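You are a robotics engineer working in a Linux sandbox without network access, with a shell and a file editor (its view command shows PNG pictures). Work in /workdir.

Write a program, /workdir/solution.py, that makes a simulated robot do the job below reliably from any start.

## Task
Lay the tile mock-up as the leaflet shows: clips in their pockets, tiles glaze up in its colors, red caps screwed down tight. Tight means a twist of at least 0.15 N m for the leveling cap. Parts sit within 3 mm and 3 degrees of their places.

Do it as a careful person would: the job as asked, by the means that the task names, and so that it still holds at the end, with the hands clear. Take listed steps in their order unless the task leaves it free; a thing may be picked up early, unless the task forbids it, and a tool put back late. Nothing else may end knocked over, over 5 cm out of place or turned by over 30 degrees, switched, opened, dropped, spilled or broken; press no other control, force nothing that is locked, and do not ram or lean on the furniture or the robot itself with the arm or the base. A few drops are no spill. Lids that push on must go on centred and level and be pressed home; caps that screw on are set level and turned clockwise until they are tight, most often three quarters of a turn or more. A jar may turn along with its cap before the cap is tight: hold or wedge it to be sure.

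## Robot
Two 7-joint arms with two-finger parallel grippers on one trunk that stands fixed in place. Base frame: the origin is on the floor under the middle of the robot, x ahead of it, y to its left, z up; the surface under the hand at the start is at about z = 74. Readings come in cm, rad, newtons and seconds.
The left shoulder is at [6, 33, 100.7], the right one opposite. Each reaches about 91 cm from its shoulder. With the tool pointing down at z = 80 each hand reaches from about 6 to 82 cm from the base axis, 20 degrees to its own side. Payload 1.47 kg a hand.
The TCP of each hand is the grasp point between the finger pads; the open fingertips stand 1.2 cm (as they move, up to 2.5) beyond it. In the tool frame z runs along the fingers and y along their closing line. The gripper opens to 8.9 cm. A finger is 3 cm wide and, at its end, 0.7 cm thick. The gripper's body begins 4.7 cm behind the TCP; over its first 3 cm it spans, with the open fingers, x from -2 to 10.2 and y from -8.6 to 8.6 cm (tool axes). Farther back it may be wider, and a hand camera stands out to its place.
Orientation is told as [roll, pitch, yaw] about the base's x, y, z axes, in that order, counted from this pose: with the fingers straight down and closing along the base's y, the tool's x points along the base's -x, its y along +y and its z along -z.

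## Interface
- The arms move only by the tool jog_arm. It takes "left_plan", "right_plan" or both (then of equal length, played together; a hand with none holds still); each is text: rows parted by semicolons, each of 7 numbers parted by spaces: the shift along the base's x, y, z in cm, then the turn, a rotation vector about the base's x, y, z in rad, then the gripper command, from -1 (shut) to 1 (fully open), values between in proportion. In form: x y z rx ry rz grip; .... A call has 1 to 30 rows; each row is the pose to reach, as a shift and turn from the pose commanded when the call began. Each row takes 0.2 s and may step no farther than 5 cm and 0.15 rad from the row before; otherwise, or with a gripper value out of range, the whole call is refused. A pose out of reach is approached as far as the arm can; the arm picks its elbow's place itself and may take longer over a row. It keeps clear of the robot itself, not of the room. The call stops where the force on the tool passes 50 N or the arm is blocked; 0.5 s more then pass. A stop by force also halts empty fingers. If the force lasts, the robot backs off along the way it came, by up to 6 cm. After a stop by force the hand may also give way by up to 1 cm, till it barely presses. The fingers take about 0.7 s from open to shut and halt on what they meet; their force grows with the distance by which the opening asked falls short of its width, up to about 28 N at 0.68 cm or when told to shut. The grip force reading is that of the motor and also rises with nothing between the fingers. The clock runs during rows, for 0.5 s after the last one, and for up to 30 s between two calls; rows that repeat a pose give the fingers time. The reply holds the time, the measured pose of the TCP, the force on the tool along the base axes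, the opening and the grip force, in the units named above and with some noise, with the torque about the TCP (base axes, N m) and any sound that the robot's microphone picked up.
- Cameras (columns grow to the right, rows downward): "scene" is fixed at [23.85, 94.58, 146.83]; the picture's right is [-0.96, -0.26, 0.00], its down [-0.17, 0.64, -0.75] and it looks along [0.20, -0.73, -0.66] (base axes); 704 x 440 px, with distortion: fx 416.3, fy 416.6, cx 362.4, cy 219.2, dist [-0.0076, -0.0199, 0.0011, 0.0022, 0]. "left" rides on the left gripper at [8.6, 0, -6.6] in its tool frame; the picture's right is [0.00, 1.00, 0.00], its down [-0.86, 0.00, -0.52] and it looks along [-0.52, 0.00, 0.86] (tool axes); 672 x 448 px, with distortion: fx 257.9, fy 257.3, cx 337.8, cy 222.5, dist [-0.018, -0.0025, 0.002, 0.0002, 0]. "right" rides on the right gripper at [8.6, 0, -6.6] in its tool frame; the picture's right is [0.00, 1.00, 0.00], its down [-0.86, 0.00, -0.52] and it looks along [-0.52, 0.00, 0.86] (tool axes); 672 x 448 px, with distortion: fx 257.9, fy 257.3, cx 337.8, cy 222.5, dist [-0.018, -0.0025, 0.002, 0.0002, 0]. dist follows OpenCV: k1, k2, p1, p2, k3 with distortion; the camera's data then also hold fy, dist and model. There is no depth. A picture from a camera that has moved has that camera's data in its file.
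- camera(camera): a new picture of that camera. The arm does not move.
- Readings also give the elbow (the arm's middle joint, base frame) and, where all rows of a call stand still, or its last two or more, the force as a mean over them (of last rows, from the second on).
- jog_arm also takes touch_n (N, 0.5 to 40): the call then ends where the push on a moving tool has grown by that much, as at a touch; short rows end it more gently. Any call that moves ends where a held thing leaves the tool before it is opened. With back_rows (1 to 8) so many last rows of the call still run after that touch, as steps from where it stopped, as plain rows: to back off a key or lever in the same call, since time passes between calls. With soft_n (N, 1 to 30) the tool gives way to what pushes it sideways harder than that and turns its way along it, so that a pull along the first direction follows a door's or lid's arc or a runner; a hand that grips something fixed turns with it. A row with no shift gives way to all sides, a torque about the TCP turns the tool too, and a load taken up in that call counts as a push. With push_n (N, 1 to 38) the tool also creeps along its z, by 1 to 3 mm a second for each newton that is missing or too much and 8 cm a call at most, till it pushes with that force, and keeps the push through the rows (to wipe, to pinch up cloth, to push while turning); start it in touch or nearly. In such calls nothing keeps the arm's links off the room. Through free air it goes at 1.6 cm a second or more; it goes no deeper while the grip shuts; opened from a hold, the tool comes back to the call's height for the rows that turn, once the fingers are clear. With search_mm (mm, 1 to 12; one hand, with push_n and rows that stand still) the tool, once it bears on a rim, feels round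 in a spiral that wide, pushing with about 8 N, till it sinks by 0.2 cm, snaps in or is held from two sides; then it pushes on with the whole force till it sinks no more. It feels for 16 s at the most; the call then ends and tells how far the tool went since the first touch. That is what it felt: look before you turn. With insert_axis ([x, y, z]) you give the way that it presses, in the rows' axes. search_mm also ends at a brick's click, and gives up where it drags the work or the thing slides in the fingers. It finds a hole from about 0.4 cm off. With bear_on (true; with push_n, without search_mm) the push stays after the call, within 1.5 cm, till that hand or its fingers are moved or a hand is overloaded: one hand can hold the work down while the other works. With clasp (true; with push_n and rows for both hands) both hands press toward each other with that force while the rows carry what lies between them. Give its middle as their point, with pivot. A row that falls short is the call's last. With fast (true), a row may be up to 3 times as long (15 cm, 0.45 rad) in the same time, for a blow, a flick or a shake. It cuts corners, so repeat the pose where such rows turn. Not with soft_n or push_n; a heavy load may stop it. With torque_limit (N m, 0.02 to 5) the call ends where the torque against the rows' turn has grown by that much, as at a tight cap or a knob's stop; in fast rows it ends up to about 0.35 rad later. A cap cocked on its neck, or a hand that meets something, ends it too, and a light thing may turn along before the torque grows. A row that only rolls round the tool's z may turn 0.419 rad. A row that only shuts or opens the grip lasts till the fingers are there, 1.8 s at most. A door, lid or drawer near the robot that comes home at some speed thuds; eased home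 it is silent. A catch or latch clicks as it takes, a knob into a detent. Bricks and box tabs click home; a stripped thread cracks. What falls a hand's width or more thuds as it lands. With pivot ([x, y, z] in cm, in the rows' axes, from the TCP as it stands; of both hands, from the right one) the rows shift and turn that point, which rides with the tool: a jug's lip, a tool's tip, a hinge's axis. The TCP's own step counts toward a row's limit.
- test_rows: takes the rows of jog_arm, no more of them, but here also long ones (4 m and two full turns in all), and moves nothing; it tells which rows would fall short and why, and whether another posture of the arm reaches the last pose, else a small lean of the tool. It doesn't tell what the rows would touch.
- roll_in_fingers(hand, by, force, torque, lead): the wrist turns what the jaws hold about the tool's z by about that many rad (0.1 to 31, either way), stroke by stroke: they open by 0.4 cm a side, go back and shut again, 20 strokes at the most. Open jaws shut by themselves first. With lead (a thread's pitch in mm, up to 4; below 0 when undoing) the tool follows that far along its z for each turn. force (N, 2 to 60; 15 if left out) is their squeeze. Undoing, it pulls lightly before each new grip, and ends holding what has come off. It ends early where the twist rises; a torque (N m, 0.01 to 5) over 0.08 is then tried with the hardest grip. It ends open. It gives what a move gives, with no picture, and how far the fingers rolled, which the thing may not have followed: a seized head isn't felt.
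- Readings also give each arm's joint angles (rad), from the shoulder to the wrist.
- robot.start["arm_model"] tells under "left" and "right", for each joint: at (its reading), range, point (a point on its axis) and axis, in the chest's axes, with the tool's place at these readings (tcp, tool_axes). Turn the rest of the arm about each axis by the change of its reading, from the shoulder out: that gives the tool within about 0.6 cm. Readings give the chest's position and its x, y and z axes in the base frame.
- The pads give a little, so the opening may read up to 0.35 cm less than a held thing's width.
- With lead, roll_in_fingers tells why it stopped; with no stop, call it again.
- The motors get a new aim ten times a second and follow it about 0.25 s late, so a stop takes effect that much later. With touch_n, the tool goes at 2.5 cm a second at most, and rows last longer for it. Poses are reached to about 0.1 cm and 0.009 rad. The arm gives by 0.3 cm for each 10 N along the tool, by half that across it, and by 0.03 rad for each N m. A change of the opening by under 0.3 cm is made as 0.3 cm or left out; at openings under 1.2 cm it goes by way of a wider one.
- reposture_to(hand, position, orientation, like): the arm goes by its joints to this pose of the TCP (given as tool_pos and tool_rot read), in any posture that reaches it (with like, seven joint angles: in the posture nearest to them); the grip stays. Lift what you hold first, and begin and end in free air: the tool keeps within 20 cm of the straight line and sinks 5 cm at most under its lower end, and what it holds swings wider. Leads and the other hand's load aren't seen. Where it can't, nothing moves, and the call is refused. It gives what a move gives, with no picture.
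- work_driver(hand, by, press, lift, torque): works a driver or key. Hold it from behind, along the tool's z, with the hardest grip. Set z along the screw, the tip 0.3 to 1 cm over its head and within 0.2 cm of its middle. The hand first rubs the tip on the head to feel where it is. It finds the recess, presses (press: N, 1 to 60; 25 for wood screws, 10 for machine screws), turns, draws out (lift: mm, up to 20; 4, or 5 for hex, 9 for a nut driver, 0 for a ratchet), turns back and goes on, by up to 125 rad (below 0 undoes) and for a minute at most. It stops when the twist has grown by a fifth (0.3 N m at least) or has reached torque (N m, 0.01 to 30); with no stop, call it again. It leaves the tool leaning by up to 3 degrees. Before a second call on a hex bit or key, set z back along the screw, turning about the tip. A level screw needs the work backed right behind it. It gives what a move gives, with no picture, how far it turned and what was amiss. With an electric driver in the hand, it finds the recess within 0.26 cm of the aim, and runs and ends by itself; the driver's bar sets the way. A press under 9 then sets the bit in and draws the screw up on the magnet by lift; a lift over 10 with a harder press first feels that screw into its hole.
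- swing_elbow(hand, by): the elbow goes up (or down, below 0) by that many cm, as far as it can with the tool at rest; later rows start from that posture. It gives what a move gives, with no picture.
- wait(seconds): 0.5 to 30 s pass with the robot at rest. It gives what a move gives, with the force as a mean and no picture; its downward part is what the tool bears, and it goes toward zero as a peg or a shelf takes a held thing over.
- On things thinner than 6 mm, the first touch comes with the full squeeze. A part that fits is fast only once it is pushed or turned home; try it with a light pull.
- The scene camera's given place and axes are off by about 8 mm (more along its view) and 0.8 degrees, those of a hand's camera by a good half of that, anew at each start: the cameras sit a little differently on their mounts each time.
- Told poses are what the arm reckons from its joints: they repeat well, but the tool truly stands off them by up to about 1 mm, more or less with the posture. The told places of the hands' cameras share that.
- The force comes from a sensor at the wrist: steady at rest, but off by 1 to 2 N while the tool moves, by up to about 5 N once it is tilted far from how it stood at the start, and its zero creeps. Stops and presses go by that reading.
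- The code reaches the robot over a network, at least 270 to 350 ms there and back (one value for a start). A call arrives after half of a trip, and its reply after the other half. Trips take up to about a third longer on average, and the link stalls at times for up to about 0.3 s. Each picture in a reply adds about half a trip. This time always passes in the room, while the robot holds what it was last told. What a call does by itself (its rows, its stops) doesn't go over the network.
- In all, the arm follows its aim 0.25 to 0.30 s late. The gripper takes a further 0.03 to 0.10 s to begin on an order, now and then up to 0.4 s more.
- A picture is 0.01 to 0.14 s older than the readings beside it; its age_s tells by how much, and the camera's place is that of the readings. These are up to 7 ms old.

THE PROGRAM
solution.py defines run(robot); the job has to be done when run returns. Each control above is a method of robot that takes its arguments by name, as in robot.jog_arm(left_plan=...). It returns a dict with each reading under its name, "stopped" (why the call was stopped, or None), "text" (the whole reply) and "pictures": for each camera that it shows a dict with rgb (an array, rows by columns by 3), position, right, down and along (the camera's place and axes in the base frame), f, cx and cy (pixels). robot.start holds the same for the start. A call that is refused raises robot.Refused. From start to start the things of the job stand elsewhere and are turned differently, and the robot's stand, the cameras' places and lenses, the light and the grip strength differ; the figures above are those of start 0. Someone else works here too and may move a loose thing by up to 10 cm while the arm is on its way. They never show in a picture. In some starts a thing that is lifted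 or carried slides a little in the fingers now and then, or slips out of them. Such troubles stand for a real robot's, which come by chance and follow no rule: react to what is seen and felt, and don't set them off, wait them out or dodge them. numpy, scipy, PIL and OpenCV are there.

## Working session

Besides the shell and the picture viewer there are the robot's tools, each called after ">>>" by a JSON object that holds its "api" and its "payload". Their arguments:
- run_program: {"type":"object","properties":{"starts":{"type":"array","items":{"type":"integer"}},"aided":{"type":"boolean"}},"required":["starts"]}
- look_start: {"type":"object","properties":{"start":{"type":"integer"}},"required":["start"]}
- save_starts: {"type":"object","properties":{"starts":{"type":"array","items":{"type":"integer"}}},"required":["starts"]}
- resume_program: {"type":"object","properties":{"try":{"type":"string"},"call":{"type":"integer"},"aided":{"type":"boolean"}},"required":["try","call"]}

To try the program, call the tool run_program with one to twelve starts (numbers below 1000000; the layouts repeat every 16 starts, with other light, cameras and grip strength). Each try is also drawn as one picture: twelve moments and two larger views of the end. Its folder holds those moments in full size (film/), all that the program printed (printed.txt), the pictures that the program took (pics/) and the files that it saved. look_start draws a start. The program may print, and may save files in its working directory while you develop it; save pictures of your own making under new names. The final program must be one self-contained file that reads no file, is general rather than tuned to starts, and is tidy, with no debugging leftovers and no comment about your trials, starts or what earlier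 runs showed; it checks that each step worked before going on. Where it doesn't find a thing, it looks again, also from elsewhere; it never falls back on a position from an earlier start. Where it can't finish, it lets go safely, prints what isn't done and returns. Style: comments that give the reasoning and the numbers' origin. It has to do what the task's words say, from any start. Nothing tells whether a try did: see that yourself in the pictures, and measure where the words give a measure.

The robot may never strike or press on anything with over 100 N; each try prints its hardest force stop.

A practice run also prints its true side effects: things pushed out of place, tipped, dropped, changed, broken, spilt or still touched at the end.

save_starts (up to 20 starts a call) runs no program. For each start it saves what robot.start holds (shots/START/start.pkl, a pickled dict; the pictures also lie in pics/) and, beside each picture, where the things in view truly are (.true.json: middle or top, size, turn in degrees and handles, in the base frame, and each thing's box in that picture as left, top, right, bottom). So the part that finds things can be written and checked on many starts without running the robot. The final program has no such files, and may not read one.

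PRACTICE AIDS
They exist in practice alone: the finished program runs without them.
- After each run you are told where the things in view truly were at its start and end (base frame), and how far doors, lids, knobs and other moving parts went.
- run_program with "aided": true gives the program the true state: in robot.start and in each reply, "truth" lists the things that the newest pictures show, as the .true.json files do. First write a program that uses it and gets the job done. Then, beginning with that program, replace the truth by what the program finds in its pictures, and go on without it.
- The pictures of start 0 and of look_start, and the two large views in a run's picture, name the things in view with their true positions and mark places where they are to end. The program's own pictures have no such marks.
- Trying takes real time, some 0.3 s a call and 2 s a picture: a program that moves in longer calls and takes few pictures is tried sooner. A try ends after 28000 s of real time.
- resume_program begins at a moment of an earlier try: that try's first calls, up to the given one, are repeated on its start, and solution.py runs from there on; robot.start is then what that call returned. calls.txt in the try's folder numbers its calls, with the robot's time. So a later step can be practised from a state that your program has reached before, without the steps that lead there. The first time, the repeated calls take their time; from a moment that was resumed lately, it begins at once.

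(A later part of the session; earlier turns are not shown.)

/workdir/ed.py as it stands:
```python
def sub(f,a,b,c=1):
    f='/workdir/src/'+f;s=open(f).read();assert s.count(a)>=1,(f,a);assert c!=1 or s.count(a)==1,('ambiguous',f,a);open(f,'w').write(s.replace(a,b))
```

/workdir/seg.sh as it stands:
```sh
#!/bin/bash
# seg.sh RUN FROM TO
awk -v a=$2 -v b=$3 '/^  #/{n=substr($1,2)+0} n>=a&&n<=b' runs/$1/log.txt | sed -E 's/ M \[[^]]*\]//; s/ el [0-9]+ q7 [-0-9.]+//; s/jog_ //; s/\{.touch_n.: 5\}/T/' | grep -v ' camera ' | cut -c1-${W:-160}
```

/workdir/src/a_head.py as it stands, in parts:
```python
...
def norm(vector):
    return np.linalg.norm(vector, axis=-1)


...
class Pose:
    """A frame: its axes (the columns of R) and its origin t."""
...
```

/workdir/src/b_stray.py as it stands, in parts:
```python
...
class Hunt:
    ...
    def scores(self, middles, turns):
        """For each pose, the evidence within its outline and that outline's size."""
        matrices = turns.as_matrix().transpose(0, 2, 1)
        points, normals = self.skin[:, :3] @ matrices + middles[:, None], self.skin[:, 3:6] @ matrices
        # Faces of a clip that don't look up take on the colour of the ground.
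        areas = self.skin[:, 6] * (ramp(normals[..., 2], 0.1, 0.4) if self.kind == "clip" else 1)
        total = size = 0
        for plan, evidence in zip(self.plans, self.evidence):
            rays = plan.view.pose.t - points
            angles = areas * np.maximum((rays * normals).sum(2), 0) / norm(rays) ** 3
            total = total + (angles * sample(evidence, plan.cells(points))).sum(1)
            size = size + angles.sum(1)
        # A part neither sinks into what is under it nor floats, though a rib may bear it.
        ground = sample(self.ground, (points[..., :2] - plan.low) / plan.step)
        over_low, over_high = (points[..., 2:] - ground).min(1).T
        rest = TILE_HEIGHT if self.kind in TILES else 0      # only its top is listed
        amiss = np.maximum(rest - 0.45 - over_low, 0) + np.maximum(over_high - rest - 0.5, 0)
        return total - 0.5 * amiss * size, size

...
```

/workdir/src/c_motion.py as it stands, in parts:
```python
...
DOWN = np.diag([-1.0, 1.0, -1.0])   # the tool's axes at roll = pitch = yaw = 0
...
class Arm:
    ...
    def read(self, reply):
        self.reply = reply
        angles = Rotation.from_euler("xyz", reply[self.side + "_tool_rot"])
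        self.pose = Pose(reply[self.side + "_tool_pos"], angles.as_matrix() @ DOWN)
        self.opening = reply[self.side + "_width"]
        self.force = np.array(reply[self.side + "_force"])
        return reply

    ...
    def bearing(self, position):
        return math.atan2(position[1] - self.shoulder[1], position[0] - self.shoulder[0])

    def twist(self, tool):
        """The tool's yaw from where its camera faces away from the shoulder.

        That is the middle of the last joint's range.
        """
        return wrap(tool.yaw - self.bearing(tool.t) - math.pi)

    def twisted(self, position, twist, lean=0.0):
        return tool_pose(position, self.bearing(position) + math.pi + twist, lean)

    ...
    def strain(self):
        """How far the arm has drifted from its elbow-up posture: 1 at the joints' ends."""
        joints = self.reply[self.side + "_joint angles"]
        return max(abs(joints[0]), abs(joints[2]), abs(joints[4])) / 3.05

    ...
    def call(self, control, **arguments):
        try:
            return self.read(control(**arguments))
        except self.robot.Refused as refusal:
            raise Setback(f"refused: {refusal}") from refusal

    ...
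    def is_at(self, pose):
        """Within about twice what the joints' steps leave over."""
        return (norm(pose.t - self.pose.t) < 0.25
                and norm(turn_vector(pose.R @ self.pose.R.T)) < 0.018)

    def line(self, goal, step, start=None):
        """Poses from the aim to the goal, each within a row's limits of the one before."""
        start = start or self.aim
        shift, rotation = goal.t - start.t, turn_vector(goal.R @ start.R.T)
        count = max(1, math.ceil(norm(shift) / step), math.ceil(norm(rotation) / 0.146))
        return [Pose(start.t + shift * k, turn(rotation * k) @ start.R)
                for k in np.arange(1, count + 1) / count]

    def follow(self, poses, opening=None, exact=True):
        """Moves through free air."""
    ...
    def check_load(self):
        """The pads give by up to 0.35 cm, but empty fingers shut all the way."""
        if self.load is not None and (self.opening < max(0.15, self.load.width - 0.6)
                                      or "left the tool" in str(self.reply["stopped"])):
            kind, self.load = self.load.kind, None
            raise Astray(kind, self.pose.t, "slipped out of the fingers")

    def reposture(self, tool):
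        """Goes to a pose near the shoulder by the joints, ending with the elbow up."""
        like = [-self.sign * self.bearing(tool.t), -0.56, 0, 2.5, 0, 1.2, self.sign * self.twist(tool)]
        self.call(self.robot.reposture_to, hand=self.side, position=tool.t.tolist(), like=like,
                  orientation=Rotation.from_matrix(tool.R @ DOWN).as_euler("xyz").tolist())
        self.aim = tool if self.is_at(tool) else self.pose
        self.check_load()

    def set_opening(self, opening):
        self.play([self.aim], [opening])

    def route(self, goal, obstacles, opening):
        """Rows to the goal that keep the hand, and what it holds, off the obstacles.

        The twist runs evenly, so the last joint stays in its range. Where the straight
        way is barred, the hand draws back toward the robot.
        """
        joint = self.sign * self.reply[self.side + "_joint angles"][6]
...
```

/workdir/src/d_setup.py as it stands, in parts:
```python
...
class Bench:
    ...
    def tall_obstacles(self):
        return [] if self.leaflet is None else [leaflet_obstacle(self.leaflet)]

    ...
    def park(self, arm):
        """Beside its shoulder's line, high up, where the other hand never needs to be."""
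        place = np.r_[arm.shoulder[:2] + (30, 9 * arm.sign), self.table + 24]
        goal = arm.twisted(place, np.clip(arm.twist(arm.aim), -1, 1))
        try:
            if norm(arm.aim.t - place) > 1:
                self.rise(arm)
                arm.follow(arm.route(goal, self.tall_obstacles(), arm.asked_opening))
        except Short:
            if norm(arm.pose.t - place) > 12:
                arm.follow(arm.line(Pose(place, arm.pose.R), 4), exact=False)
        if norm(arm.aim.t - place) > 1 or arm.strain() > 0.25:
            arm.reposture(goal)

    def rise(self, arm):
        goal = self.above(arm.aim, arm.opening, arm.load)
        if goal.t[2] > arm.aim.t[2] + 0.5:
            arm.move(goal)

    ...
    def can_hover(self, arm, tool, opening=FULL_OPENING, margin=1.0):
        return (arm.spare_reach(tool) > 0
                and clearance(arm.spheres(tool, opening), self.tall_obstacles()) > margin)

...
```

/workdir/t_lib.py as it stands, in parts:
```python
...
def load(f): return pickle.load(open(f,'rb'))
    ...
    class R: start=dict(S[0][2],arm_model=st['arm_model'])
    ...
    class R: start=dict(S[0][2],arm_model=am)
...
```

```bash
cd /workdir && python3 t_fk.py 2>&1 | cut -c1-200 | head -70; grep -n -m3 -B12 REFUSED runs/025_start27/log.txt | cut -c1-260 | head -40
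```

```text
18 68 r  [ 2.   0.8 -2.4  2.5  0.5  1.3 -0.5] [-0.3 -0.6 -0.   2.5 -0.   1.2  0. ] sink 16.4 dev 17.9 ['7/7', '5/5', '0/5', '9/9']
18 147 l  [ 0.7 -0.8 -0.8  2.5 -0.6  1.4  1.6] [-0.3 -0.6  0.   2.5  0.   1.2  1. ] sink 0.0 dev 2.8 ['0/5', '0/4', '0/8', '0/4']
18 297 r  [-2.3  1.   2.3  2.5 -0.7  1.5  1.2] [-0.3 -0.6  0.   2.5  0.   1.2  0.5] sink 16.9 dev 19.0 ['12/12', '11/11', '8/9', '12/12']
19 31 r  [ 0.7 -0.8 -0.8  2.5 -0.6  1.4 -0.2] [-0.3 -0.6  0.   2.5  0.   1.2 -0.7] sink 0.0 dev 2.7 ['0/4', '0/4', '0/7', '0/3']
20 30 r  [ 0.7 -0.8 -0.8  2.5 -0.6  1.4 -0.3] [-0.3 -0.6 -0.   2.5 -0.   1.2 -0.8] sink 0.0 dev 2.5 ['0/4', '0/4', '0/7', '0/3']
20 179 r  [-2.3  0.9  2.3  2.5 -0.6  1.4 -0.2] [-0.3 -0.6 -0.   2.5 -0.   1.2 -0.8] sink 16.9 dev 18.8 ['11/11', '9/9', '7/7', '11/11']
22 90 l  [-0.8 -0.6  0.5  2.5  0.3  1.2 -1.3] [-0.3 -0.6  0.   2.5  0.   1.2 -1. ] sink 0.0 dev 0.6 ['0/0', '0/0', '0/0', '0/0']
22 205 r  [ 1.4 -1.6 -0.9  2.4 -1.   2.1  1.5] [-0.3 -0.5 -0.   2.5 -0.   1.2  0.5] sink 0.0 dev 11.1 ['0/21', '0/22', '0/26', '0/17']
22 231 r  [-0.8 -0.6  0.4  2.5  0.3  1.2  0.3] [-0.3 -0.6  0.   2.5  0.   1.2  0.6] sink 0.0 dev 0.4 ['0/0', '0/0', '0/0', '0/0']
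24 30 r  [ 0.7 -0.8 -0.8  2.5 -0.5  1.4 -0.2] [-0.3 -0.6 -0.   2.5 -0.   1.2 -0.8] sink 0.0 dev 2.3 ['0/4', '0/3', '0/7', '0/3']
24 256 l  [ 0.8 -1.  -0.9  2.5 -0.7  1.5 -0.3] [-0.3 -0.6  0.   2.5  0.   1.2 -0.9] sink 0.0 dev 3.8 ['0/8', '0/8', '0/12', '0/6']
24 309 l  [-2.2  1.1  2.2  2.4 -0.8  1.6 -0.3] [-0.3 -0.6  0.   2.5 -0.   1.2 -1. ] sink 17.0 dev 19.5 ['13/15', '12/13', '10/11', '13/14']
25 2 r  [-0.8 -0.6  0.4  2.5  0.3  1.2  0.8] [-0.3 -0.6  0.   2.5  0.   1.2  1. ] sink 0.0 dev 0.5 ['0/0', '0/0', '0/0', '0/0']
25 31 r  [-0.9 -0.6  0.5  2.5  0.3  1.3 -1.3] [-0.3 -0.6  0.   2.5 -0.   1.2 -1. ] sink 0.0 dev 0.8 ['0/0', '0/0', '0/0', '0/1']
25 232 r  [ 0.7 -0.8 -0.8  2.5 -0.6  1.4  1. ] [-0.3 -0.6  0.   2.5 -0.   1.2  0.5] sink 0.0 dev 2.7 ['0/5', '0/4', '0/8', '0/3']
26 31 r  [ 0.7 -0.8 -0.8  2.5 -0.6  1.4 -0.1] [-0.3 -0.6 -0.   2.5 -0.   1.2 -0.6] sink 0.0 dev 2.5 ['0/4', '0/4', '0/7', '0/3']
26 171 l  [ 0.7 -0.9 -0.8  2.5 -0.6  1.4 -0.4] [-0.3 -0.6  0.   2.5  0.   1.2 -1. ] sink 0.0 dev 2.9 ['0/5', '0/5', '0/8', '0/4']
27 31 r  [ 0.7 -0.8 -0.8  2.5 -0.6  1.4 -0.1] [-0.3 -0.6 -0.   2.5 -0.   1.2 -0.7] sink 0.0 dev 2.5 ['0/4', '0/3', '0/6', '0/3']
27 292 l REF [-2.6  0.8  2.4  2.5 -0.5  1.3  0.4] [-0.2 -0.5 -0.1  2.5 -0.   1.2 -0. ] sink 16.3 dev 17.7 ['6/6', '4/4', '0/6', '8/8']
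28 56 r  [ 2.   0.8 -2.5  2.5  0.5  1.3 -0.5] [-0.3 -0.6 -0.   2.5 -0.   1.2  0. ] sink 16.7 dev 18.2 ['7/7', '5/5', '0/5', '9/9']
28 147 r  [-2.4  0.9  2.4  2.5 -0.6  1.4 -0.5] [-0.3 -0.6 -0.   2.5  0.   1.2 -1. ] sink 16.7 dev 18.4 ['9/9', '7/7', '4/4', '10/10']
28 155 l  [ 0.9 -1.  -0.9  2.5 -0.7  1.5  1.6] [-0.3 -0.6  0.   2.5  0.   1.2  1. ] sink 0.0 dev 3.8 ['0/8', '0/8', '0/12', '0/6']
29 56 r REF [ 2.1  0.7 -2.6  2.5  0.4  1.3 -0.6] [-0.4 -0.6  0.1  2.5  0.   1.2 -0.2] sink 16.4 dev 17.7 ['5/5', '4/4', '0/4', '8/8']
31 68 r  [ 0.8 -0.9 -0.8  2.5 -0.6  1.4 -0.2] [-0.3 -0.6 -0.   2.5 -0.   1.2 -0.8] sink 0.0 dev 3.0 ['0/6', '0/6', '0/9', '0/4']
31 89 r  [-2.5  0.8  2.4  2.5 -0.5  1.3 -0.3] [-0.3 -0.6 -0.   2.5 -0.   1.2 -0.7] sink 16.5 dev 18.1 ['7/7', '5/5', '0/5', '9/9']
31 105 l  [-2.3  0.9  2.3  2.5 -0.6  1.4 -0.3] [-0.3 -0.6  0.   2.5  0.   1.2 -0.9] sink 16.8 dev 18.8 ['11/11', '10/10', '7/7', '11/12']
t7 159 r  [ 0.7 -0.8 -0.8  2.5 -0.6  1.4  1. ] [-0.3 -0.6  0.   2.5  0.   1.2  0.4] sink 0.0 dev 2.7 ['0/5', '0/4', '0/7', '0/3']
456-   place 13 white [-0.05  0.01 -0.  ] r[ 0.1  0.2 -0.1] ap0.06 sh0.96 n269/281
457-   laid [0, 1, 2, 3, 4, 5, 6, 7, 8, 9, 10, 11, 12, 13] loose ca(39.22 -15.64 73.99 y-0.0 t0.0) s0.84; ca(29.59 -4.46 73.99 y-0.0 t0.0) s0.80; ca(50.70 -7.03 73.99 y-0.0 t0.0) s0.85; ca(47.18 -13.43 73.99 y-0.0 t0.0) s0.84;
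458-STEP 14 cap [-3.9  5.5  1. ] call 285 cpu 39
459-MOVE CARRY c0.31 left cap w2.9 lean0.00 c0.00 ca(50.70 -7.03 73.99 y-0.0 t0.0) s0.85; -> (49.82 22.38 76.39 y-87.8 t0.0)
460-  #286 522s jog_ l  [50.6, -6.98, 82.19] [-0.002, -0.01, 2.351] F [-0.1, 0.1, 0.0] M [-0.02, 0.01, 0.04] w 5.08 el 121 q7 -0.278  
461-  #287 camera left 
462-   seen ca(50.59 -7.03 73.99 y-0.0 t0.0) s0.81; op5.1 lift0.00 c0.01
463-  #288 526s jog_ l {'touch_n': 5} [50.48, -7.02, 77.44] [0.0, -0.009, 2.353] F [0.0, -0.3, 0.0] M [0.06, 0.01, 0.04] w 5.08 el 119 q7 -0.307  
464-  #289 528s jog_ l  [50.5, -7.03, 77.49] [0.0, -0.009, 2.353] F [-0.5, -0.3, 0.3] M [0.05, -0.06, 0.03] w 2.88 el 119 q7 -0.307  
465-  #290 camera left 
466-  #291 529s jog_ l  [50.5, -6.99, 83.56] [0.0, -0.009, 2.353] F [-0.1, -0.3, -0.1] M [0.06, 0.0, 0.03] w 2.88 el 122 q7 -0.272  
467-  #292 533s jog_ l  [35.89, 42.0, 97.94] [-0.002, -0.012, -2.908] F [-0.3, -0.5, -0.1] M [0.09, -0.05, 0.03] w 2.88 el 125 q7 0.396  
468:REFUSED reposture_to {'hand': 'left', 'position': [35.99, 41.99, 97.9934675528308], 'like': [-0.2914567944778671, -0.56, 0, 2.5, 0, 1.2, -0.05401477656724385], 'orientation': [0.0, 0.0, -2.9041506356791693]} it found no way there; nothing moved
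469-SETBACK Setback refused: it found no way there; nothing moved in aim_at go_over travel park reposture call
470:REFUSED reposture_to {'hand': 'left', 'position': [35.99, 41.99, 97.9934675528308], 'like': [-0.2914567944778671, -0.56, 0, 2.5, 0, 1.2, -0.05401477656724474], 'orientation': [0.0, 0.0, -2.9041506356791698]} it found no way there; nothing moved
471-SETBACK Setback refused: it found no way there; nothing moved in aim_at go_over travel park reposture call
472-PUT (35.85 42.20 73.99 y-0.0 t0.0)
473:REFUSED reposture_to {'hand': 'left', 'position': [35.99, 41.99, 97.9934675528308], 'like': [-0.2914567944778671, -0.56, 0, 2.5, 0, 1.2, -0.05401477656724474], 'orientation': [0.0, 0.0, -2.9041506356791698]} it found no way there; nothing moved
```

```bash
cd /workdir && cat t_lib.py && python3 - <<'E'
import pickle,numpy as np,math
for n in range(16):
    S=pickle.load(open(f'st/{n}.pkl','rb'));t,R=S['leaf'];b,B=S['board']
    print(n,t.round(1),round(math.degrees(math.atan2(R[1,0],R[0,0]))),b.round(1),round(math.degrees(math.atan2(B[1,0],B[0,0]))))
E
```

```text
import pickle,json,time,sys,glob
exec(open('src/a_head.py').read()+open('src/b_vision.py').read()+open('src/b_stray.py').read()+open('src/c_motion.py').read())
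def load(f): return pickle.load(open(f,'rb'))
def stream(f):
    F=open(f,'rb');o=[]
    while True:
        try:o.append(pickle.load(F))
        except EOFError: return o
def toolpose(p,o): return Pose(p,Rotation.from_euler('xyz',o).as_matrix()@np.diag([-1.,1,-1]))
def fp(p): return '(%.2f %.2f %.2f y%.1f t%.1f)'%(*p.t,math.degrees(p.yaw),math.degrees(min(p.tilt,math.pi-p.tilt)))
def cams(st):
    C={}
    for s,(m,w) in st['cams'].items():
        C[s]=Camera();C[s].mount=m;C[s].wood=w;C[s].calibrated=True
    return C
def view_at(S,n,C):
    side=S[n][1]['camera'];k=n
    while side+'_tool_pos' not in S[k][2]: k-=1
    r=S[k][2]
    return View(S[n][2]['pictures'][side],C[side],toolpose(r[side+'_tool_pos'],r[side+'_tool_rot']),r[side+'_width'])
def truth(i):
    T={}
    for c in('scene','left','right'):
        for t in json.load(open(f'shots/{i}/pics/000_{c}.true.json'))['things']:
            T[(t['name'],tuple(t['centre']))]=t
    return list(T.values())
def draw(view,parts,scale=2,col=(255,0,255)):
    im=cv2.resize(np.uint8(view.rgb),None,fx=scale,fy=scale,interpolation=cv2.INTER_CUBIC)
    for p in parts:
        e=placed(part_edges(p.kind,p.pose.local(view.pose.t)),p.pose)
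        for q in view.project(e.points): cv2.circle(im,tuple(np.int32(np.round(((q+.5)*scale-.5)*4))),3,col,-1,shift=2)
    return im
def save(im,f='v/a.png'): cv2.imwrite(f,im[...,::-1])
exec(open('src/d_setup.py').read()+open('src/e_plan.py').read()+open('src/f_job.py').read()+open('src/dev.py').read().replace("open('log.txt','w')","sys.stdout"))
def bench_at(run,step,S=None):
    S=S or stream(f'runs/{run}/rec.pkl');st=load(f'runs/{run}/state{step}.pkl')
    class R: start=dict(S[0][2],arm_model=st['arm_model'])
    b=Bench(R);undump(b,st);return S,b,{a.side:a.camera for a in b.arms}
_RUNS={}
def ctx(run):
    if run not in _RUNS: _RUNS[run]=stream(f'runs/{run}/rec.pkl'),load(f'runs/{run}/ctx.pkl')
    return _RUNS[run]
def at(run,n):
    """bench, arm and view at picture n"""
    S,C=ctx(run);c=C[n];am=S[0][2].get('arm_model') or load('runs/018_start0/state0.pkl')['arm_model']
    class R: start=dict(S[0][2],arm_model=am)
    b=Bench(R);undump(b,dict(c,top=c.get('top',[])));arm=next(a for a in b.arms if a.side==c['side'])
    k=n
    while arm.side+'_tool_pos' not in S[k][2]: k-=1
    for a in b.arms: a.read(S[k][2]);a.aim=a.pose
    arm.camera_offsets=offsets(run,arm.side)[:]
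    if c['load']: arm.load=Hold(**dict(dict(turns=2,**{}),**dict(c['load'],pose=_up(c['load']['pose']))))
    return b,arm,arm.view(S[n][2])
def dots(im,px,col,scale=2,r=5):
    for q in px: cv2.circle(im,tuple(np.int32(np.round(((q+.5)*scale-.5)*4))),r,col,-1,shift=2)
def big(view,scale=2): return cv2.resize(np.uint8(view.rgb),None,fx=scale,fy=scale,interpolation=cv2.INTER_CUBIC)
def show_edges(view,e,clear,scale=2):
    im=big(view,scale);px,ac,iv,fo=trace(view,e,clear,2);p=view.project(e.points);ok=fo&(abs(((px-p)*ac).sum(1))<1)
    dots(im,p[ok],(0,255,0),scale);dots(im,p[iv&fo&~ok],(255,128,0),scale);dots(im,p[iv&~fo],(255,0,255),scale);return im

import functools
@functools.cache
def offsets(run,side):
    S,C=ctx(run);return [Pose(*c['tool']).inverse()*told_pose(S[n][2]['pictures'][side]) for n,c in C.items() if c['side']==side]
def board_pic(b,v,spread=BOARD_SPREAD):
    global fit_edges
    G={};fe=fit_edges
    def cap(view,guess,edges_from,*a):
        G['e']=edges_from;return fe(view,guess,edges_from,*a)
    fit_edges=cap;f=fit_board(v,b.board,spread,b.laid);fit_edges=fe
    print(f.share,f.count,fp(f.pose));return show_edges(v,placed(G['e'](f.pose.local(v.pose.t)),f.pose),v.clear())
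0 [68.4  7.4 74. ] -8 [45.2  6.6 75.4] -89
1 [79.9 23.4 74. ] -1 [53.  15.  75.4] -90
2 [76.6 13.  74. ] 4 [51.7  8.5 75.4] -92
3 [71.  19.  74.1] -2 [48.1 15.  75.5] -90
4 [70.8 12.2 74. ] 2 [50.8  4.6 75.4] 84
5 [80.   4.4 74. ] -3 [52.9  9.9 75.4] -90
6 [79.6 16.8 74. ] -2 [60.  14.8 75.4] -88
7 [72.   3.5 74. ] 5 [42.9 -0.1 75.4] -90
8 [71.3 -3.8 74. ] 0 [43.9  5.9 75.4] -90
9 [83.2 -5.7 74. ] 3 [57.8  0.1 75.4] -92
10 [80.2 17.7 74. ] 2 [55.8 14.9 75.4] -99
11 [75.8 23.7 74. ] -5 [44.5 18.3 75.4] -88
12 [74.9 -0.5 74. ] 1 [56.5  3.9 75.4] 91
13 [85.9  7.5 74. ] 3 [55.8  9.6 75.4] -87
14 [79.4  3.5 74. ] -2 [61.5  9.8 75.4] 90
15 [69.8 20.2 74. ] -9 [42.9 10.1 75.4] -90
```

```bash
cd /workdir && sed -n 1,330p src/b_vision.py
```

```text
# --------------------------------------------------------------------------------------
# Pictures
# --------------------------------------------------------------------------------------

# Mixes of red, green and blue in which a thing is brighter than what lies round it.
CONTRAST = {"grey": (0.33, 0.34, 0.33), "white": (0, 0.2, 0.8), "clip": (0, 0.2, 0.8),
            "teal": (-1, 0.5, 0.5), "orange": (1, -1, 0), "yellow": (0.3, 0.7, -1),
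            "cap": (0.7, -1.4, 0.4), "bore": (1, 0, 0), "board": (-1.4, 0, 1.6)}


def sample(image, pixels):
    """The image's values at an array of pixel places; 0 outside it."""
    shape = pixels.shape[:-1]
    grid = np.float32(pixels).reshape(shape[0], -1, 2)
    return cv2.remap(image, grid, None, cv2.INTER_LINEAR).reshape(shape + image.shape[2:])


def fill_hull(mask, pixels, value=1):
    hull = cv2.convexHull(np.int32(np.round(pixels * 8)))
    cv2.fillConvexPoly(mask, hull, value, shift=3)


def grown(mask, pixels):
    kernel = cv2.getStructuringElement(cv2.MORPH_ELLIPSE, (2 * pixels + 1, 2 * pixels + 1))
    return cv2.dilate(mask, kernel)


def told_pose(picture):
    axes = np.array([picture[name] for name in ("right", "down", "along")], float)
    return Pose(picture["position"], Rotation.from_matrix(axes.T).as_matrix())


class Camera:
    """What has been learnt about one camera in this start."""

    def __init__(self):
        self.mount = np.zeros(6)    # how it sits off its told pose, as for Pose.nudged
        self.calibrated = False
        self.wood = None            # the table's tint in its pictures


class View:
    """One picture and the camera's model. tool, opening and load belong to a hand's camera."""

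    def __init__(self, picture, camera, tool=None, opening=None, load=()):
        self.camera, self.tool, self.opening, self.load = camera, tool, opening, load
        self.told = told_pose(picture)
        self.pose = self.told.nudged(camera.mount)
        self.focal = np.array([picture["f"], picture.get("fy", picture["f"])])
        self.centre = np.array([picture["cx"], picture["cy"]])
        self.dist = np.array(picture.get("dist", np.zeros(5)), float)
        self.rgb = cv2.GaussianBlur(np.float32(picture["rgb"]), (0, 0), 0.6)
        self.channels = {}

    def project(self, points):
        local = self.pose.local(points)
        # The lens's polynomial folds back far outside the picture, so rays are held in.
        flat = local[..., :2] / np.maximum(local[..., 2:], 1e-3)
        flat /= np.maximum(1, norm(flat) / 2.4)[..., None]
        x, y = flat[..., 0], flat[..., 1]
        k1, k2, p1, p2, k3 = self.dist
        r2 = x * x + y * y
        radial = 1 + r2 * (k1 + r2 * (k2 + r2 * k3))
        bent = np.stack([x * radial + 2 * p1 * x * y + p2 * (r2 + 2 * x * x),
                         y * radial + 2 * p2 * x * y + p1 * (r2 + 2 * y * y)], -1)
        return bent * self.focal + self.centre

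    def correct(self, change):
        """Moves the hand and its camera to where they have turned out to be."""
        self.pose, self.tool = change * self.pose, change * self.tool
        self.load = [change(piece) for piece in self.load]

    def channel(self, name):
        if name not in self.channels:
            mix = self.rgb @ np.float32(CONTRAST[name])
            # Below black's value, a neighbour of the opposite colour would draw an edge to it.
            self.channels[name] = np.maximum(mix, 0) if name in TILES else mix
        return self.channels[name]

    def clear(self, pieces=(), hide_load=True):
        """1 where the picture shows neither the fingers, their load nor the convex pieces."""
        mask = np.zeros(self.rgb.shape[:2], np.uint8)
        if self.tool is not None:
            for piece in finger_pieces(self.opening):
                fill_hull(mask, self.project(self.tool(piece)))
            # A mount that is still unknown, some 0.6 cm off, moves the fingers by 18 px.
            mask = grown(mask, 1 if self.camera.calibrated else 18)
        for piece in (*pieces, *(self.load if hide_load else ())):
            if self.pose.local(piece)[:, 2].max() > 0:
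                fill_hull(mask, self.project(piece))
        mask[[0, -1]] = mask[:, [0, -1]] = 1
        return np.float32(1 - grown(mask, 1))


class Plan:
    """A view laid flat onto the level plane at height z: rows run along y, columns along x."""

    def __init__(self, view, low, high, z, step, pieces=()):
        self.view, self.low, self.z, self.step = view, np.array(low, float), z, step
        x, y = np.meshgrid(*(np.arange(a, b, step) for a, b in zip(low, high)))
        self.points = np.dstack([x, y, np.full_like(x, z)])
        pixels = view.project(self.points)
        self.rgb = sample(view.rgb, pixels)
        self.sight = view, view.clear(pieces)
        self.seen = np.float32(sample(self.sight[1], pixels) > 0.99)

    def cells(self, points):
        """Where points off the plane appear on it, in columns and rows."""
        eye = self.view.pose.t
        scale = (eye[2] - self.z) / np.maximum(eye[2] - points[..., 2:], 0.5)
        return ((eye + (points - eye) * scale)[..., :2] - self.low) / self.step

    def covered(self, pieces):
        mask = np.zeros(self.seen.shape, np.uint8)
        for piece in pieces:
            fill_hull(mask, self.cells(piece))
        return mask


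def tint(rgb):
    """Log ratios red to green and blue to green, which hardly change with the light's level."""
    log = np.log(rgb + 4)
    return log[..., [0, 2]] - log[..., 1:2]


# --------------------------------------------------------------------------------------
# Fitting a known shape to the edges in a picture
# --------------------------------------------------------------------------------------

# Points on a thing's edges, the edges' directions, and the ways to their brighter side.
Edges = namedtuple("Edges", "points along bright channel")
# Of the edge points in_view, the picture bears out a count, and so a share.
Fit = namedtuple("Fit", "pose share count in_view")


def straight_edge(start, end, bright, channel, spacing=0.5):
    start, end = np.array(start, float), np.array(end, float)
    count = max(2, round(norm(end - start) / spacing))
    points = start + np.outer((np.arange(count) + 0.5) / count, end - start)
    return Edges(points, np.tile((end - start) / norm(end - start), (count, 1)),
                 np.tile(np.array(bright, float), (count, 1)), np.full(count, channel, "U8"))


def rectangle_edges(half_x, half_y, z, channel, spacing=0.5, hole=False):
    """The four sides, each with its outward direction. The rounded corners are left out."""
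    for outward in np.array([(1, 0, 0), (0, 1, 0), (-1, 0, 0), (0, -1, 0)], float):
        middle = outward * (half_x, half_y, 0) + z * UP
        half = np.cross(UP, outward) * (half_x - 0.25, half_y - 0.25, 0)
        bright = outward if hole else -outward
        yield straight_edge(middle - half, middle + half, bright, channel, spacing), outward


def round_edge(radius, z, channel, hole=False):
    points = circle(radius, z, 40)
    outward = points * (1, 1, 0) / radius
    return Edges(points, np.cross(UP, outward), outward if hole else -outward,
                 np.full(len(points), channel, "U8"))


def joined(edges):
    return Edges(*map(np.concatenate, zip(*edges)))


def some(edges, keep):
    return Edges(*(field[keep] for field in edges))


def placed(edges, pose):
    return Edges(pose(edges.points), edges.along @ pose.R.T, edges.bright @ pose.R.T,
                 edges.channel)


def behind(points, eye, piece, margin=0.12):
    """Which points lie within a convex piece's outline, as seen from the eye."""
    def flat(p):
        return np.float32((p - eye)[:, :2] / np.maximum(eye[2] - p[:, 2:], 0.5))
    corners = cv2.convexHull(flat(piece))[:, 0]
    sides = np.roll(corners, -1, 0) - corners
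    inward = sides[:, ::-1] * (-1, 1) / (norm(sides)[:, None] + 1e-9)
    return ((flat(points)[:, None] - corners) * inward).sum(2).min(1) > -margin / eye[2]


def part_edges(kind, eye):
    """The edges of a part that show clearly from the eye; all in the part's frame."""
    if kind == "clip":
        # The stem takes on the colour of what it stands on, so only the plate is used.
        # The plate's own sides may look white or dark, which matters from nearby.
        plate = joined(side for side, outward in rectangle_edges(*PLATE_HALF, PLATE_HEIGHT, kind, 0.2)
                       if norm(eye) > 28 or (eye - side.points[0]) @ outward < 0.15 * eye[2])
        return some(plate, ~behind(plate.points, eye, SHAPES[kind][1]))
    if kind == "cap":
        foot, top = round_edge(CAP_FLANGE, 0, kind), round_edge(CAP_BODY, CAP_HEIGHT, kind)
        near = ((foot.points - eye) * foot.bright).sum(1) > 0
        foot.points[~near, 2] = CAP_RIM
        return joined([some(foot, ~behind(foot.points, eye, SHAPES[kind][1])),
                       some(top, ~behind(top.points, eye, circle(CAP_FLANGE, 0))),
                       round_edge(CAP_BORE, CAP_HEIGHT, "bore", hole=True)])
    sides = []
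    for side, outward in rectangle_edges(TILE_HALF_LENGTH[kind] - GLAZE_INSET,
                                         TILE_HALF_WIDTH - GLAZE_INSET, TILE_HEIGHT, kind, 0.3):
        # Where a side faces the eye, colour ends with the glaze, but white with the light.
        if (eye - side.points[0]) @ outward > 0:
            side.points[:, 2] -= GLAZE_DEPTH / (2 if kind == "white" else 1)
        sides.append(side)
    return joined(sides)


def board_edges(eye, pockets=POCKETS):
    """The ribs, empty pockets, label and outline as seen from the eye, in the board's frame."""
    edges = []
    for (start, end), side in product(RIBS, (-1, 1)):
        across = side * np.cross(UP, np.r_[np.subtract(end, start), 0])
        across /= norm(across)
        rib = straight_edge((*start, 0), (*end, 0), across, "grey", 0.8)
        # A rib's outline is its foot, or its ridge where that covers the foot.
        ridge = (rib.points - eye) @ across * RIB_HEIGHT / (eye[2] - RIB_HEIGHT) > RIB_HALF
        rib.points[ridge, 2] = RIB_HEIGHT
        rib.points[~ridge] += RIB_HALF * across
        gaps = np.abs(rib.points[:, None, :2] - POCKETS).max(2).min(1) < 2.1
        edges.append(some(rib, ~gaps))
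    for x, y in pockets:
        for side, _ in rectangle_edges(*POCKET_HALF, 0, "grey", 0.4, hole=True):
            edges.append(placed(some(side, abs(side.points[:, 1]) > 0.6), Pose((x, y, 0))))
    label = Pose((0, (LABEL_FRONT + LABEL_BACK) / 2, 0))
    for side, outward in rectangle_edges(LABEL_X, (LABEL_BACK - LABEL_FRONT) / 2, 0, "grey"):
        if outward[1] < 1:      # its back edge meets the bright trim
            edges.append(placed(side, label))
    outline = Pose((0, (BOARD_FRONT + BOARD_BACK) / 2, 0))
    for side, outward in rectangle_edges(BOARD_X, (BOARD_BACK - BOARD_FRONT) / 2, 0, "board", 1):
        side = placed(side, outline)
        if (eye - side.points[0]) @ outward < 0:
            edges.append(side)
    return joined(edges)


def trace(view, edges, clear, reach):
    """Looks across each expected edge point, reach px to either side, for the real edge.

    Returns the places found, the directions looked along, which points are in view and at
    which of them an edge was found.
    """
    pixels = view.project(edges.points)
    along = view.project(edges.points + 0.02 * edges.along) - pixels
    along /= norm(along)[:, None] + 1e-9
    across = along[:, ::-1] * (-1, 1)
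    bright = view.project(edges.points + 0.02 * edges.bright) - pixels
    across *= np.sign((bright * across).sum(1))[:, None]
    offsets = np.arange(-reach - 1, reach + 1.01, 0.25)
    line = pixels[:, None] + across[:, None] * offsets[:, None]
    free = sample(clear, line) > 0.99
    middle = len(offsets) // 2
    in_view = free[:, middle - 4:middle + 5].all(1)
    offsets = offsets[2:-2]

    def slopes(name, rows):
        profile = sum(sample(view.channel(name), line[rows] + k * along[rows, None])
                      for k in (-1, 0, 1)) / 3
        return (profile[:, 4:] - profile[:, :-4]) * (free[rows, 4:] & free[rows, :-4])

    slope = np.zeros((len(pixels), len(offsets)), np.float32)
    for name in np.unique(edges.channel):
        rows = edges.channel == name
        slope[rows] = own = slopes(name, rows)
        if name in TILES:    # under glare a glaze has the edge of a white one
            glare = slopes("white", rows)
            slope[rows] = np.where((glare.max(1) > 2 * own.max(1) + 4)[:, None], glare, own)
    peak = (slope * np.exp(-0.5 * (offsets / reach) ** 2))[:, 1:-1].argmax(1) + 1
    rows = np.arange(len(peak))
    for _ in range(2):      # the weighting shifts a peak a little, so climb to the true one
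        peak = np.clip(peak + np.argmax([slope[rows, peak + k] for k in (-1, 0, 1)], 0) - 1,
                       1, len(offsets) - 2)
    before, top, after = (slope[rows, peak + k] for k in (-1, 0, 1))
    fine = np.clip(0.5 * (before - after) / np.minimum(before - 2 * top + after, -1e-6), -1, 1)
    # 4 grey levels a pixel is well over the grain and the wood's own figure.
    found = in_view & (top > 4) & (top >= np.maximum(before, after))
    return pixels + across * (offsets[peak] + 0.25 * fine)[:, None], across, in_view, found


def solve(misfit, x, spread, scale):
    """Robust least squares of a misfit in pixels, with x held near 0 by a prior spread.

    Entries with a spread of 0 stay as they are.
    """
    x, free = np.array(x, float), np.flatnonzero(spread)
    prior = np.diag(np.asarray(spread, float)[free] ** -2.0)
    first = misfit(x)
    jacobian = np.stack([(misfit(x + 1e-4 * step) - first) / 1e-4
                         for step in np.eye(len(x))[free]], 1)
    for _ in range(4):
        residual = misfit(x)
        # Neighbouring points share their errors, so each counts as good to 1 px only.
        weighted = jacobian.T / (1 + (residual / scale) ** 2) ** 2
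        x[free] -= np.linalg.solve(weighted @ jacobian + prior,
                                   weighted @ residual + prior @ x[free])
    return x


def fit_edges(sights, guess, edges_from, spread, reaches=(6, 3, 2)):
    """Moves a pose, within a prior spread in its own axes, till its edges match the pictures.

    sights are pairs of a view and its mask of what is clear.
    """
    x = np.zeros(6)
    for reach in reaches:
        pose, traces = guess.nudged(x), []
        for view, clear in sights:
            edges = edges_from(pose.local(view.pose.t))
            pixels, across, in_view, found = trace(view, placed(edges, pose), clear, reach)
            traces.append((view, some(edges, in_view), pixels[in_view], across[in_view], found[in_view]))
        found = np.concatenate([found for *_, found in traces])
        if found.sum() < 8:
            return Fit(guess, 0.0, int(found.sum()), len(found))

        def misfit(step):
            pose = guess.nudged(step)
            return np.concatenate([((view.project(pose(edges.points)) - pixels) * across).sum(1)
                                   for view, edges, pixels, across, _ in traces])[found]

        x = solve(misfit, x, spread, max(0.8, reach / 2))
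    # An edge is borne out within a pixel or, from nearby, within the parts' 1 mm of play.
    play = np.concatenate([0.1 * view.focal[0] / norm(pose(edges.points) - view.pose.t)
                           for view, edges, *_ in traces])
    found[found] = abs(misfit(x)) < np.clip(play[found], 1, 2)
    # Edges that run one way would still match if the thing were shifted along them.
    across = np.concatenate([abs(edges.along[:, 0]) < 0.7 for _, edges, *_ in traces])
    shares = [found[group].mean() + 0.2 for group in (across, ~across) if group.sum() > 7]
    return Fit(guess.nudged(x), min([found.mean(), *shares]), int(found.sum()), len(found))


LYING = (0.5, 0.5, 0, 0, 0, 0.2)    # prior spread of a part that lies flat at a known height
```

```bash
cd /workdir && python3 - <<'E'
from ed import sub
sub('d_setup.py','''        place = np.r_[arm.shoulder[:2] + (30, 9 * arm.sign), self.table + 24]
        goal = arm.twisted(place, np.clip(arm.twist(arm.aim), -1, 1))
        try:
            if norm(arm.aim.t - place) > 1:
                self.rise(arm)
                arm.follow(arm.route(goal, self.tall_obstacles(), arm.asked_opening))
        except Short:
            if norm(arm.pose.t - place) > 12:
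                arm.follow(arm.line(Pose(place, arm.pose.R), 4), exact=False)
        if norm(arm.aim.t - place) > 1 or arm.strain() > 0.25:
            arm.reposture(goal)
''','''        home, *detours = (
            arm.twisted(np.r_[arm.shoulder[:2] + (x, y * arm.sign), self.table + z],
                        np.clip(arm.twist(arm.aim), -1, 1))
            for x, y, z in ((30, 9, 24), (44, 24, 30), (34, 38, 36), (30, 9, 42)))
        # A shoulder that has swung half round dips the tool as it unwinds, and the robot
        # may refuse that. It dips less from farther out, where the upper arm stands upright.
        for tool in [home, *(tool for tool in detours if self.can_hover(arm, tool, margin=8)), home]:
            self.head_for(arm, tool)
            if norm(arm.aim.t - home.t) < 1 and arm.strain() < 0.25 or arm.reposture(home):
                return

    def head_for(self, arm, goal):
        """Gets as near to a pose high over the table as the arm's posture allows."""
        try:
            if norm(arm.aim.t - goal.t) > 1:
                self.rise(arm)
                arm.follow(arm.route(goal, self.tall_obstacles(), arm.asked_opening))
        except Short:
            if norm(arm.pose.t - goal.t) > 12:
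                arm.follow(arm.line(Pose(goal.t, arm.pose.R), 4), exact=False)
''')
sub('c_motion.py','''        """Goes to a pose near the shoulder by the joints, ending with the elbow up."""
        like = [-self.sign * self.bearing(tool.t), -0.56, 0, 2.5, 0, 1.2, self.sign * self.twist(tool)]
        self.call(self.robot.reposture_to, hand=self.side, position=tool.t.tolist(), like=like,
                  orientation=Rotation.from_matrix(tool.R @ DOWN).as_euler("xyz").tolist())
        self.aim = tool if self.is_at(tool) else self.pose
        self.check_load()
''','''        """Goes to a pose near the shoulder by the joints, ending with the elbow up.

        Returns whether the robot found a way.
        """
        like = [-self.sign * self.bearing(tool.t), -0.56, 0, 2.5, 0, 1.2,
                self.sign * self.twist(tool)]
        try:
            self.read(self.robot.reposture_to(
                hand=self.side, position=tool.t.tolist(), like=like,
                orientation=Rotation.from_matrix(tool.R @ DOWN).as_euler("xyz").tolist()))
        except self.robot.Refused:
            return False
        self.aim = tool if self.is_at(tool) else self.pose
        self.check_load()
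        return True
''')
sub('b_stray.py','''        total = size = 0
''','''        total, size = 0, 1e-9
''')
E
grep -n "def calibrate" -A48 src/b_vision.py; python3 t_cal.py 2>&1 | tail -30; cat t_cal.py
```

```text
358:def calibrate(views, board, height_spread):
359-    """Finds a hand camera's mount and the board's pose from several views of the bare board.
360-
361-    Each view's own fit gives the camera's pose over the board. Views that are turned
362-    against each other then part the mount's error from the board's place. Each view may
363-    also be off by the arm's own error. Returns the board's pose, or None.
364-    """
365-    camera = views[0].camera
366-    traced = []
367-    for view in views:
368-        fit = fit_board(view, board, (1, 1, 1, 0.02, 0.02, 0.03), reaches=(20, 12, 6, 3, 2))
369-        if fit.share > 0.6 and fit.count > 80:
370-            edges = board_edges(fit.pose.local(view.pose.t))
371-            pixels, across, _, found = trace(view, placed(edges, fit.pose), view.clear(), 2)
372-            traced.append((view, edges.points[found], pixels[found], across[found]))
373-    if len(traced) < len(views) - 1:
374-        return None
375-
376-    def misfit(x):
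377-        parts = []
378-        for (view, points, pixels, across), slip in zip(traced, x[12:].reshape(-1, 3)):
379-            view.pose = view.told.shifted(slip).nudged(x[:6])
380-            parts.append(((view.project(board.nudged(x[6:12])(points)) - pixels) * across).sum(1))
381-        return np.concatenate(parts)
382-
383-    spread = np.r_[0.5, 0.5, 1, [0.01] * 3, 2, 2, height_spread, 0, 0, 0.05,
384-                   [0.04] * 3 * len(traced)]
385-    x = np.zeros(len(spread))
386-    for scale in (30, 5, 1):
387-        x = solve(misfit, x, spread, scale)
388-    # Had the board been moved between the views, no mount would suit them all.
389-    agreed = np.median(abs(misfit(x))) < 0.45 and abs(x[12:]).max() < 0.15
390-    if agreed:
391-        camera.mount, camera.calibrated = x[:6], True
392-    for view in views:
393-        view.pose = view.told.nudged(camera.mount)
394-    return board.nudged(x[6:12]) if agreed else None
395-
396-
397-# --------------------------------------------------------------------------------------
398-# Searching a picture for the board, the leaflet and the parts
399-# --------------------------------------------------------------------------------------
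400-
401-WORKSPACE = ((12.0, -72.0), (102.0, 82.0))      # what the arms can get at, and some more
402-
403-
404-def correlate(image, kernel):
405-    return cv2.filter2D(image, -1, kernel, borderType=cv2.BORDER_CONSTANT)
406-
from t_lib import *
for d in sys.argv[1:]:
    run=d.split('/')[-1];S,C=ctx(run);st=load(d+'/state0.pkl');out=[]
    for side in('left','right'):
        ns=[n for n,c in C.items() if c['side']==side];k=next(i for i,n in enumerate(ns) if C[n]['caller']=='calibrate_hand');last=ns[k]
        cam=Camera();V=[]
        for n in ns[k-4:k+1]:
            v=at(run,n)[2];v.camera=cam;v.pose=v.told;V.append(v)
        b=Pose(*C[last]['board']);b=calibrate(V[:4],b,1.0)
        if b is None: out.append('none');continue
        f=fit_board(V[4].__class__(S[last][2]['pictures'][side],cam,V[4].tool,V[4].opening),b,(.3,.3,.3,0,0,.01))
        touch=S[last-2][2][side+'_tool_pos'][2]-2.426
        out.append('%s free %.2f view %.2f touch %.2f mount %s->%s q%s'%(side[0],b.t[2],f.pose.t[2],touch,cam.mount[:3].round(2),st['cams'][side][0][:3].round(2),np.round(S[last-2][2][side+'_joint angles'][:3],1)))
    print(run[4:],*out,sep='\n   ')
```

```bash
cd /workdir && ./seg.sh 025_start28 1 40 | cut -c1-170 | head -50; python3 t_cal.py runs/025_start28 runs/025_start18 2>&1 | grep -v "^   board\|SPOT" | tail
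```

```text
  #1 8s r  [35.95, -41.97, 98.02] [-0.002, -0.004, -2.438] F [-0.5, 0.3, 0.5] w 8.88  
  #2 10s l  [54.97, 6.33, 91.08] [-0.002, 0.099, 0.745] F [0.0, -0.3, 0.3] w 8.88  
  #4 13s l  [52.0, 11.36, 88.02] [0.002, 0.403, 1.808] F [-0.1, -0.4, -0.8] w 8.88  
  #6 16s l  [57.95, 4.29, 90.99] [0.001, 0.302, 2.938] F [-0.1, 0.2, -0.3] w 8.88  
  #8 19s l  [52.99, 5.32, 87.05] [0.0, 0.353, -2.37] F [-0.4, 0.7, 0.1] w 8.88  
  #10 24s l  [50.4, 1.63, 83.64] [0.004, -0.001, 1.595] F [-0.1, 0.3, 0.3] w 0.0  
  #11 30s l T [50.47, 1.71, 77.85] [0.005, -0.001, 1.597] F [-0.3, 0.3, 1.2] w 0.0 STOP 
  #12 32s l T [50.48, 1.69, 77.85] [0.004, -0.001, 1.597] F [-0.1, 0.2, 0.5] w 0.0 STOP 
  #13 33s l  [50.46, 1.77, 82.26] [-0.005, 0.0, 1.597] F [0.1, -0.2, -0.2] w 0.0  
  #15 38s l  [36.04, 41.94, 97.98] [-0.002, 0.004, 2.503] F [0.4, 0.2, 0.0] w 0.0  
  #16 42s r  [54.68, -2.03, 91.08] [-0.003, 0.1, -0.683] F [-0.1, 0.2, 0.1] w 8.88  
  #18 45s r  [51.62, -7.11, 88.08] [-0.007, 0.398, -1.729] F [-0.5, 0.3, 0.1] w 8.88  
  #20 48s r  [57.63, -0.11, 91.07] [0.0, 0.3, -2.878] F [-0.4, 0.0, 0.3] w 8.88  
  #22 51s r  [52.64, -1.11, 87.08] [-0.004, 0.347, 2.435] F [-0.1, -0.1, 0.7] w 8.88  
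  #24 56s r  [50.56, 1.98, 83.69] [-0.004, -0.007, -1.545] F [-0.2, 0.3, 0.4] w 0.0  
  #25 62s r T [50.63, 1.88, 78.14] [-0.002, -0.007, -1.546] F [-0.7, -0.2, 1.2] w 0.0 STOP 
  #26 63s r T [50.65, 1.91, 78.14] [-0.002, -0.007, -1.546] F [-0.4, 0.0, 0.4] w 0.0 STOP 
  #27 65s r  [50.61, 1.93, 82.31] [-0.006, 0.002, -1.546] F [-0.4, 0.2, 0.1] w 0.0  
  #29 69s r  [35.82, -41.99, 98.31] [-0.001, 0.005, -2.496] F [-0.3, 0.6, 0.5] w 0.0  
  #30 73s l  [58.22, -0.24, 108.22] [-0.005, 0.9, -3.142] F [-0.1, 1.3, -1.3] w 8.88  
  #32 78s l  [50.98, 33.01, 102.35] [-0.002, 0.652, -3.138] F [-0.5, 1.3, -0.8] w 8.88  
  #34 83s l  [36.01, 41.96, 98.29] [-0.003, 0.002, -2.852] F [-0.2, 0.2, -0.2] w 8.88  
  #35 85s r  [50.9, -33.05, 102.34] [0.007, 0.653, -3.14] F [-0.2, 0.1, 0.8] w 8.84  
  #37 90s r  [35.9, -41.96, 98.28] [-0.002, 0.012, 2.85] F [-0.1, 0.6, 0.5] w 8.84  
  #38 91s l  [39.03, 32.95, 96.32] [-0.002, 0.201, -3.14] F [-0.5, 1.2, 0.4] w 8.88  
  #40 95s l  [35.97, 42.09, 98.31] [0.003, 0.005, -2.849] F [-0.3, 0.1, 0.2] w 8.88  
start28
   l free 75.22 view 75.24 touch 75.42 mount [-0.38 -0.17 -0.35]->[-0.38 -0.12 -0.55] q[0.6 0.5 0. ]
   r free 75.32 view 75.27 touch 75.71 mount [-0.   -0.31  0.54]->[-0.03 -0.2   0.17] q[ 1.2  0.7 -0.6]
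start18
   l free 75.68 view 75.85 touch 75.06 mount [ 0.04 -0.17 -1.35]->[ 0.01 -0.23 -1.05] q[ 0.5  0.2 -0.1]
   r free 75.40 view 75.39 touch 75.43 mount [ 0.23  0.2  -1.2 ]->[ 0.23  0.22 -1.23] q[ 1.1  0.7 -0.6]
```

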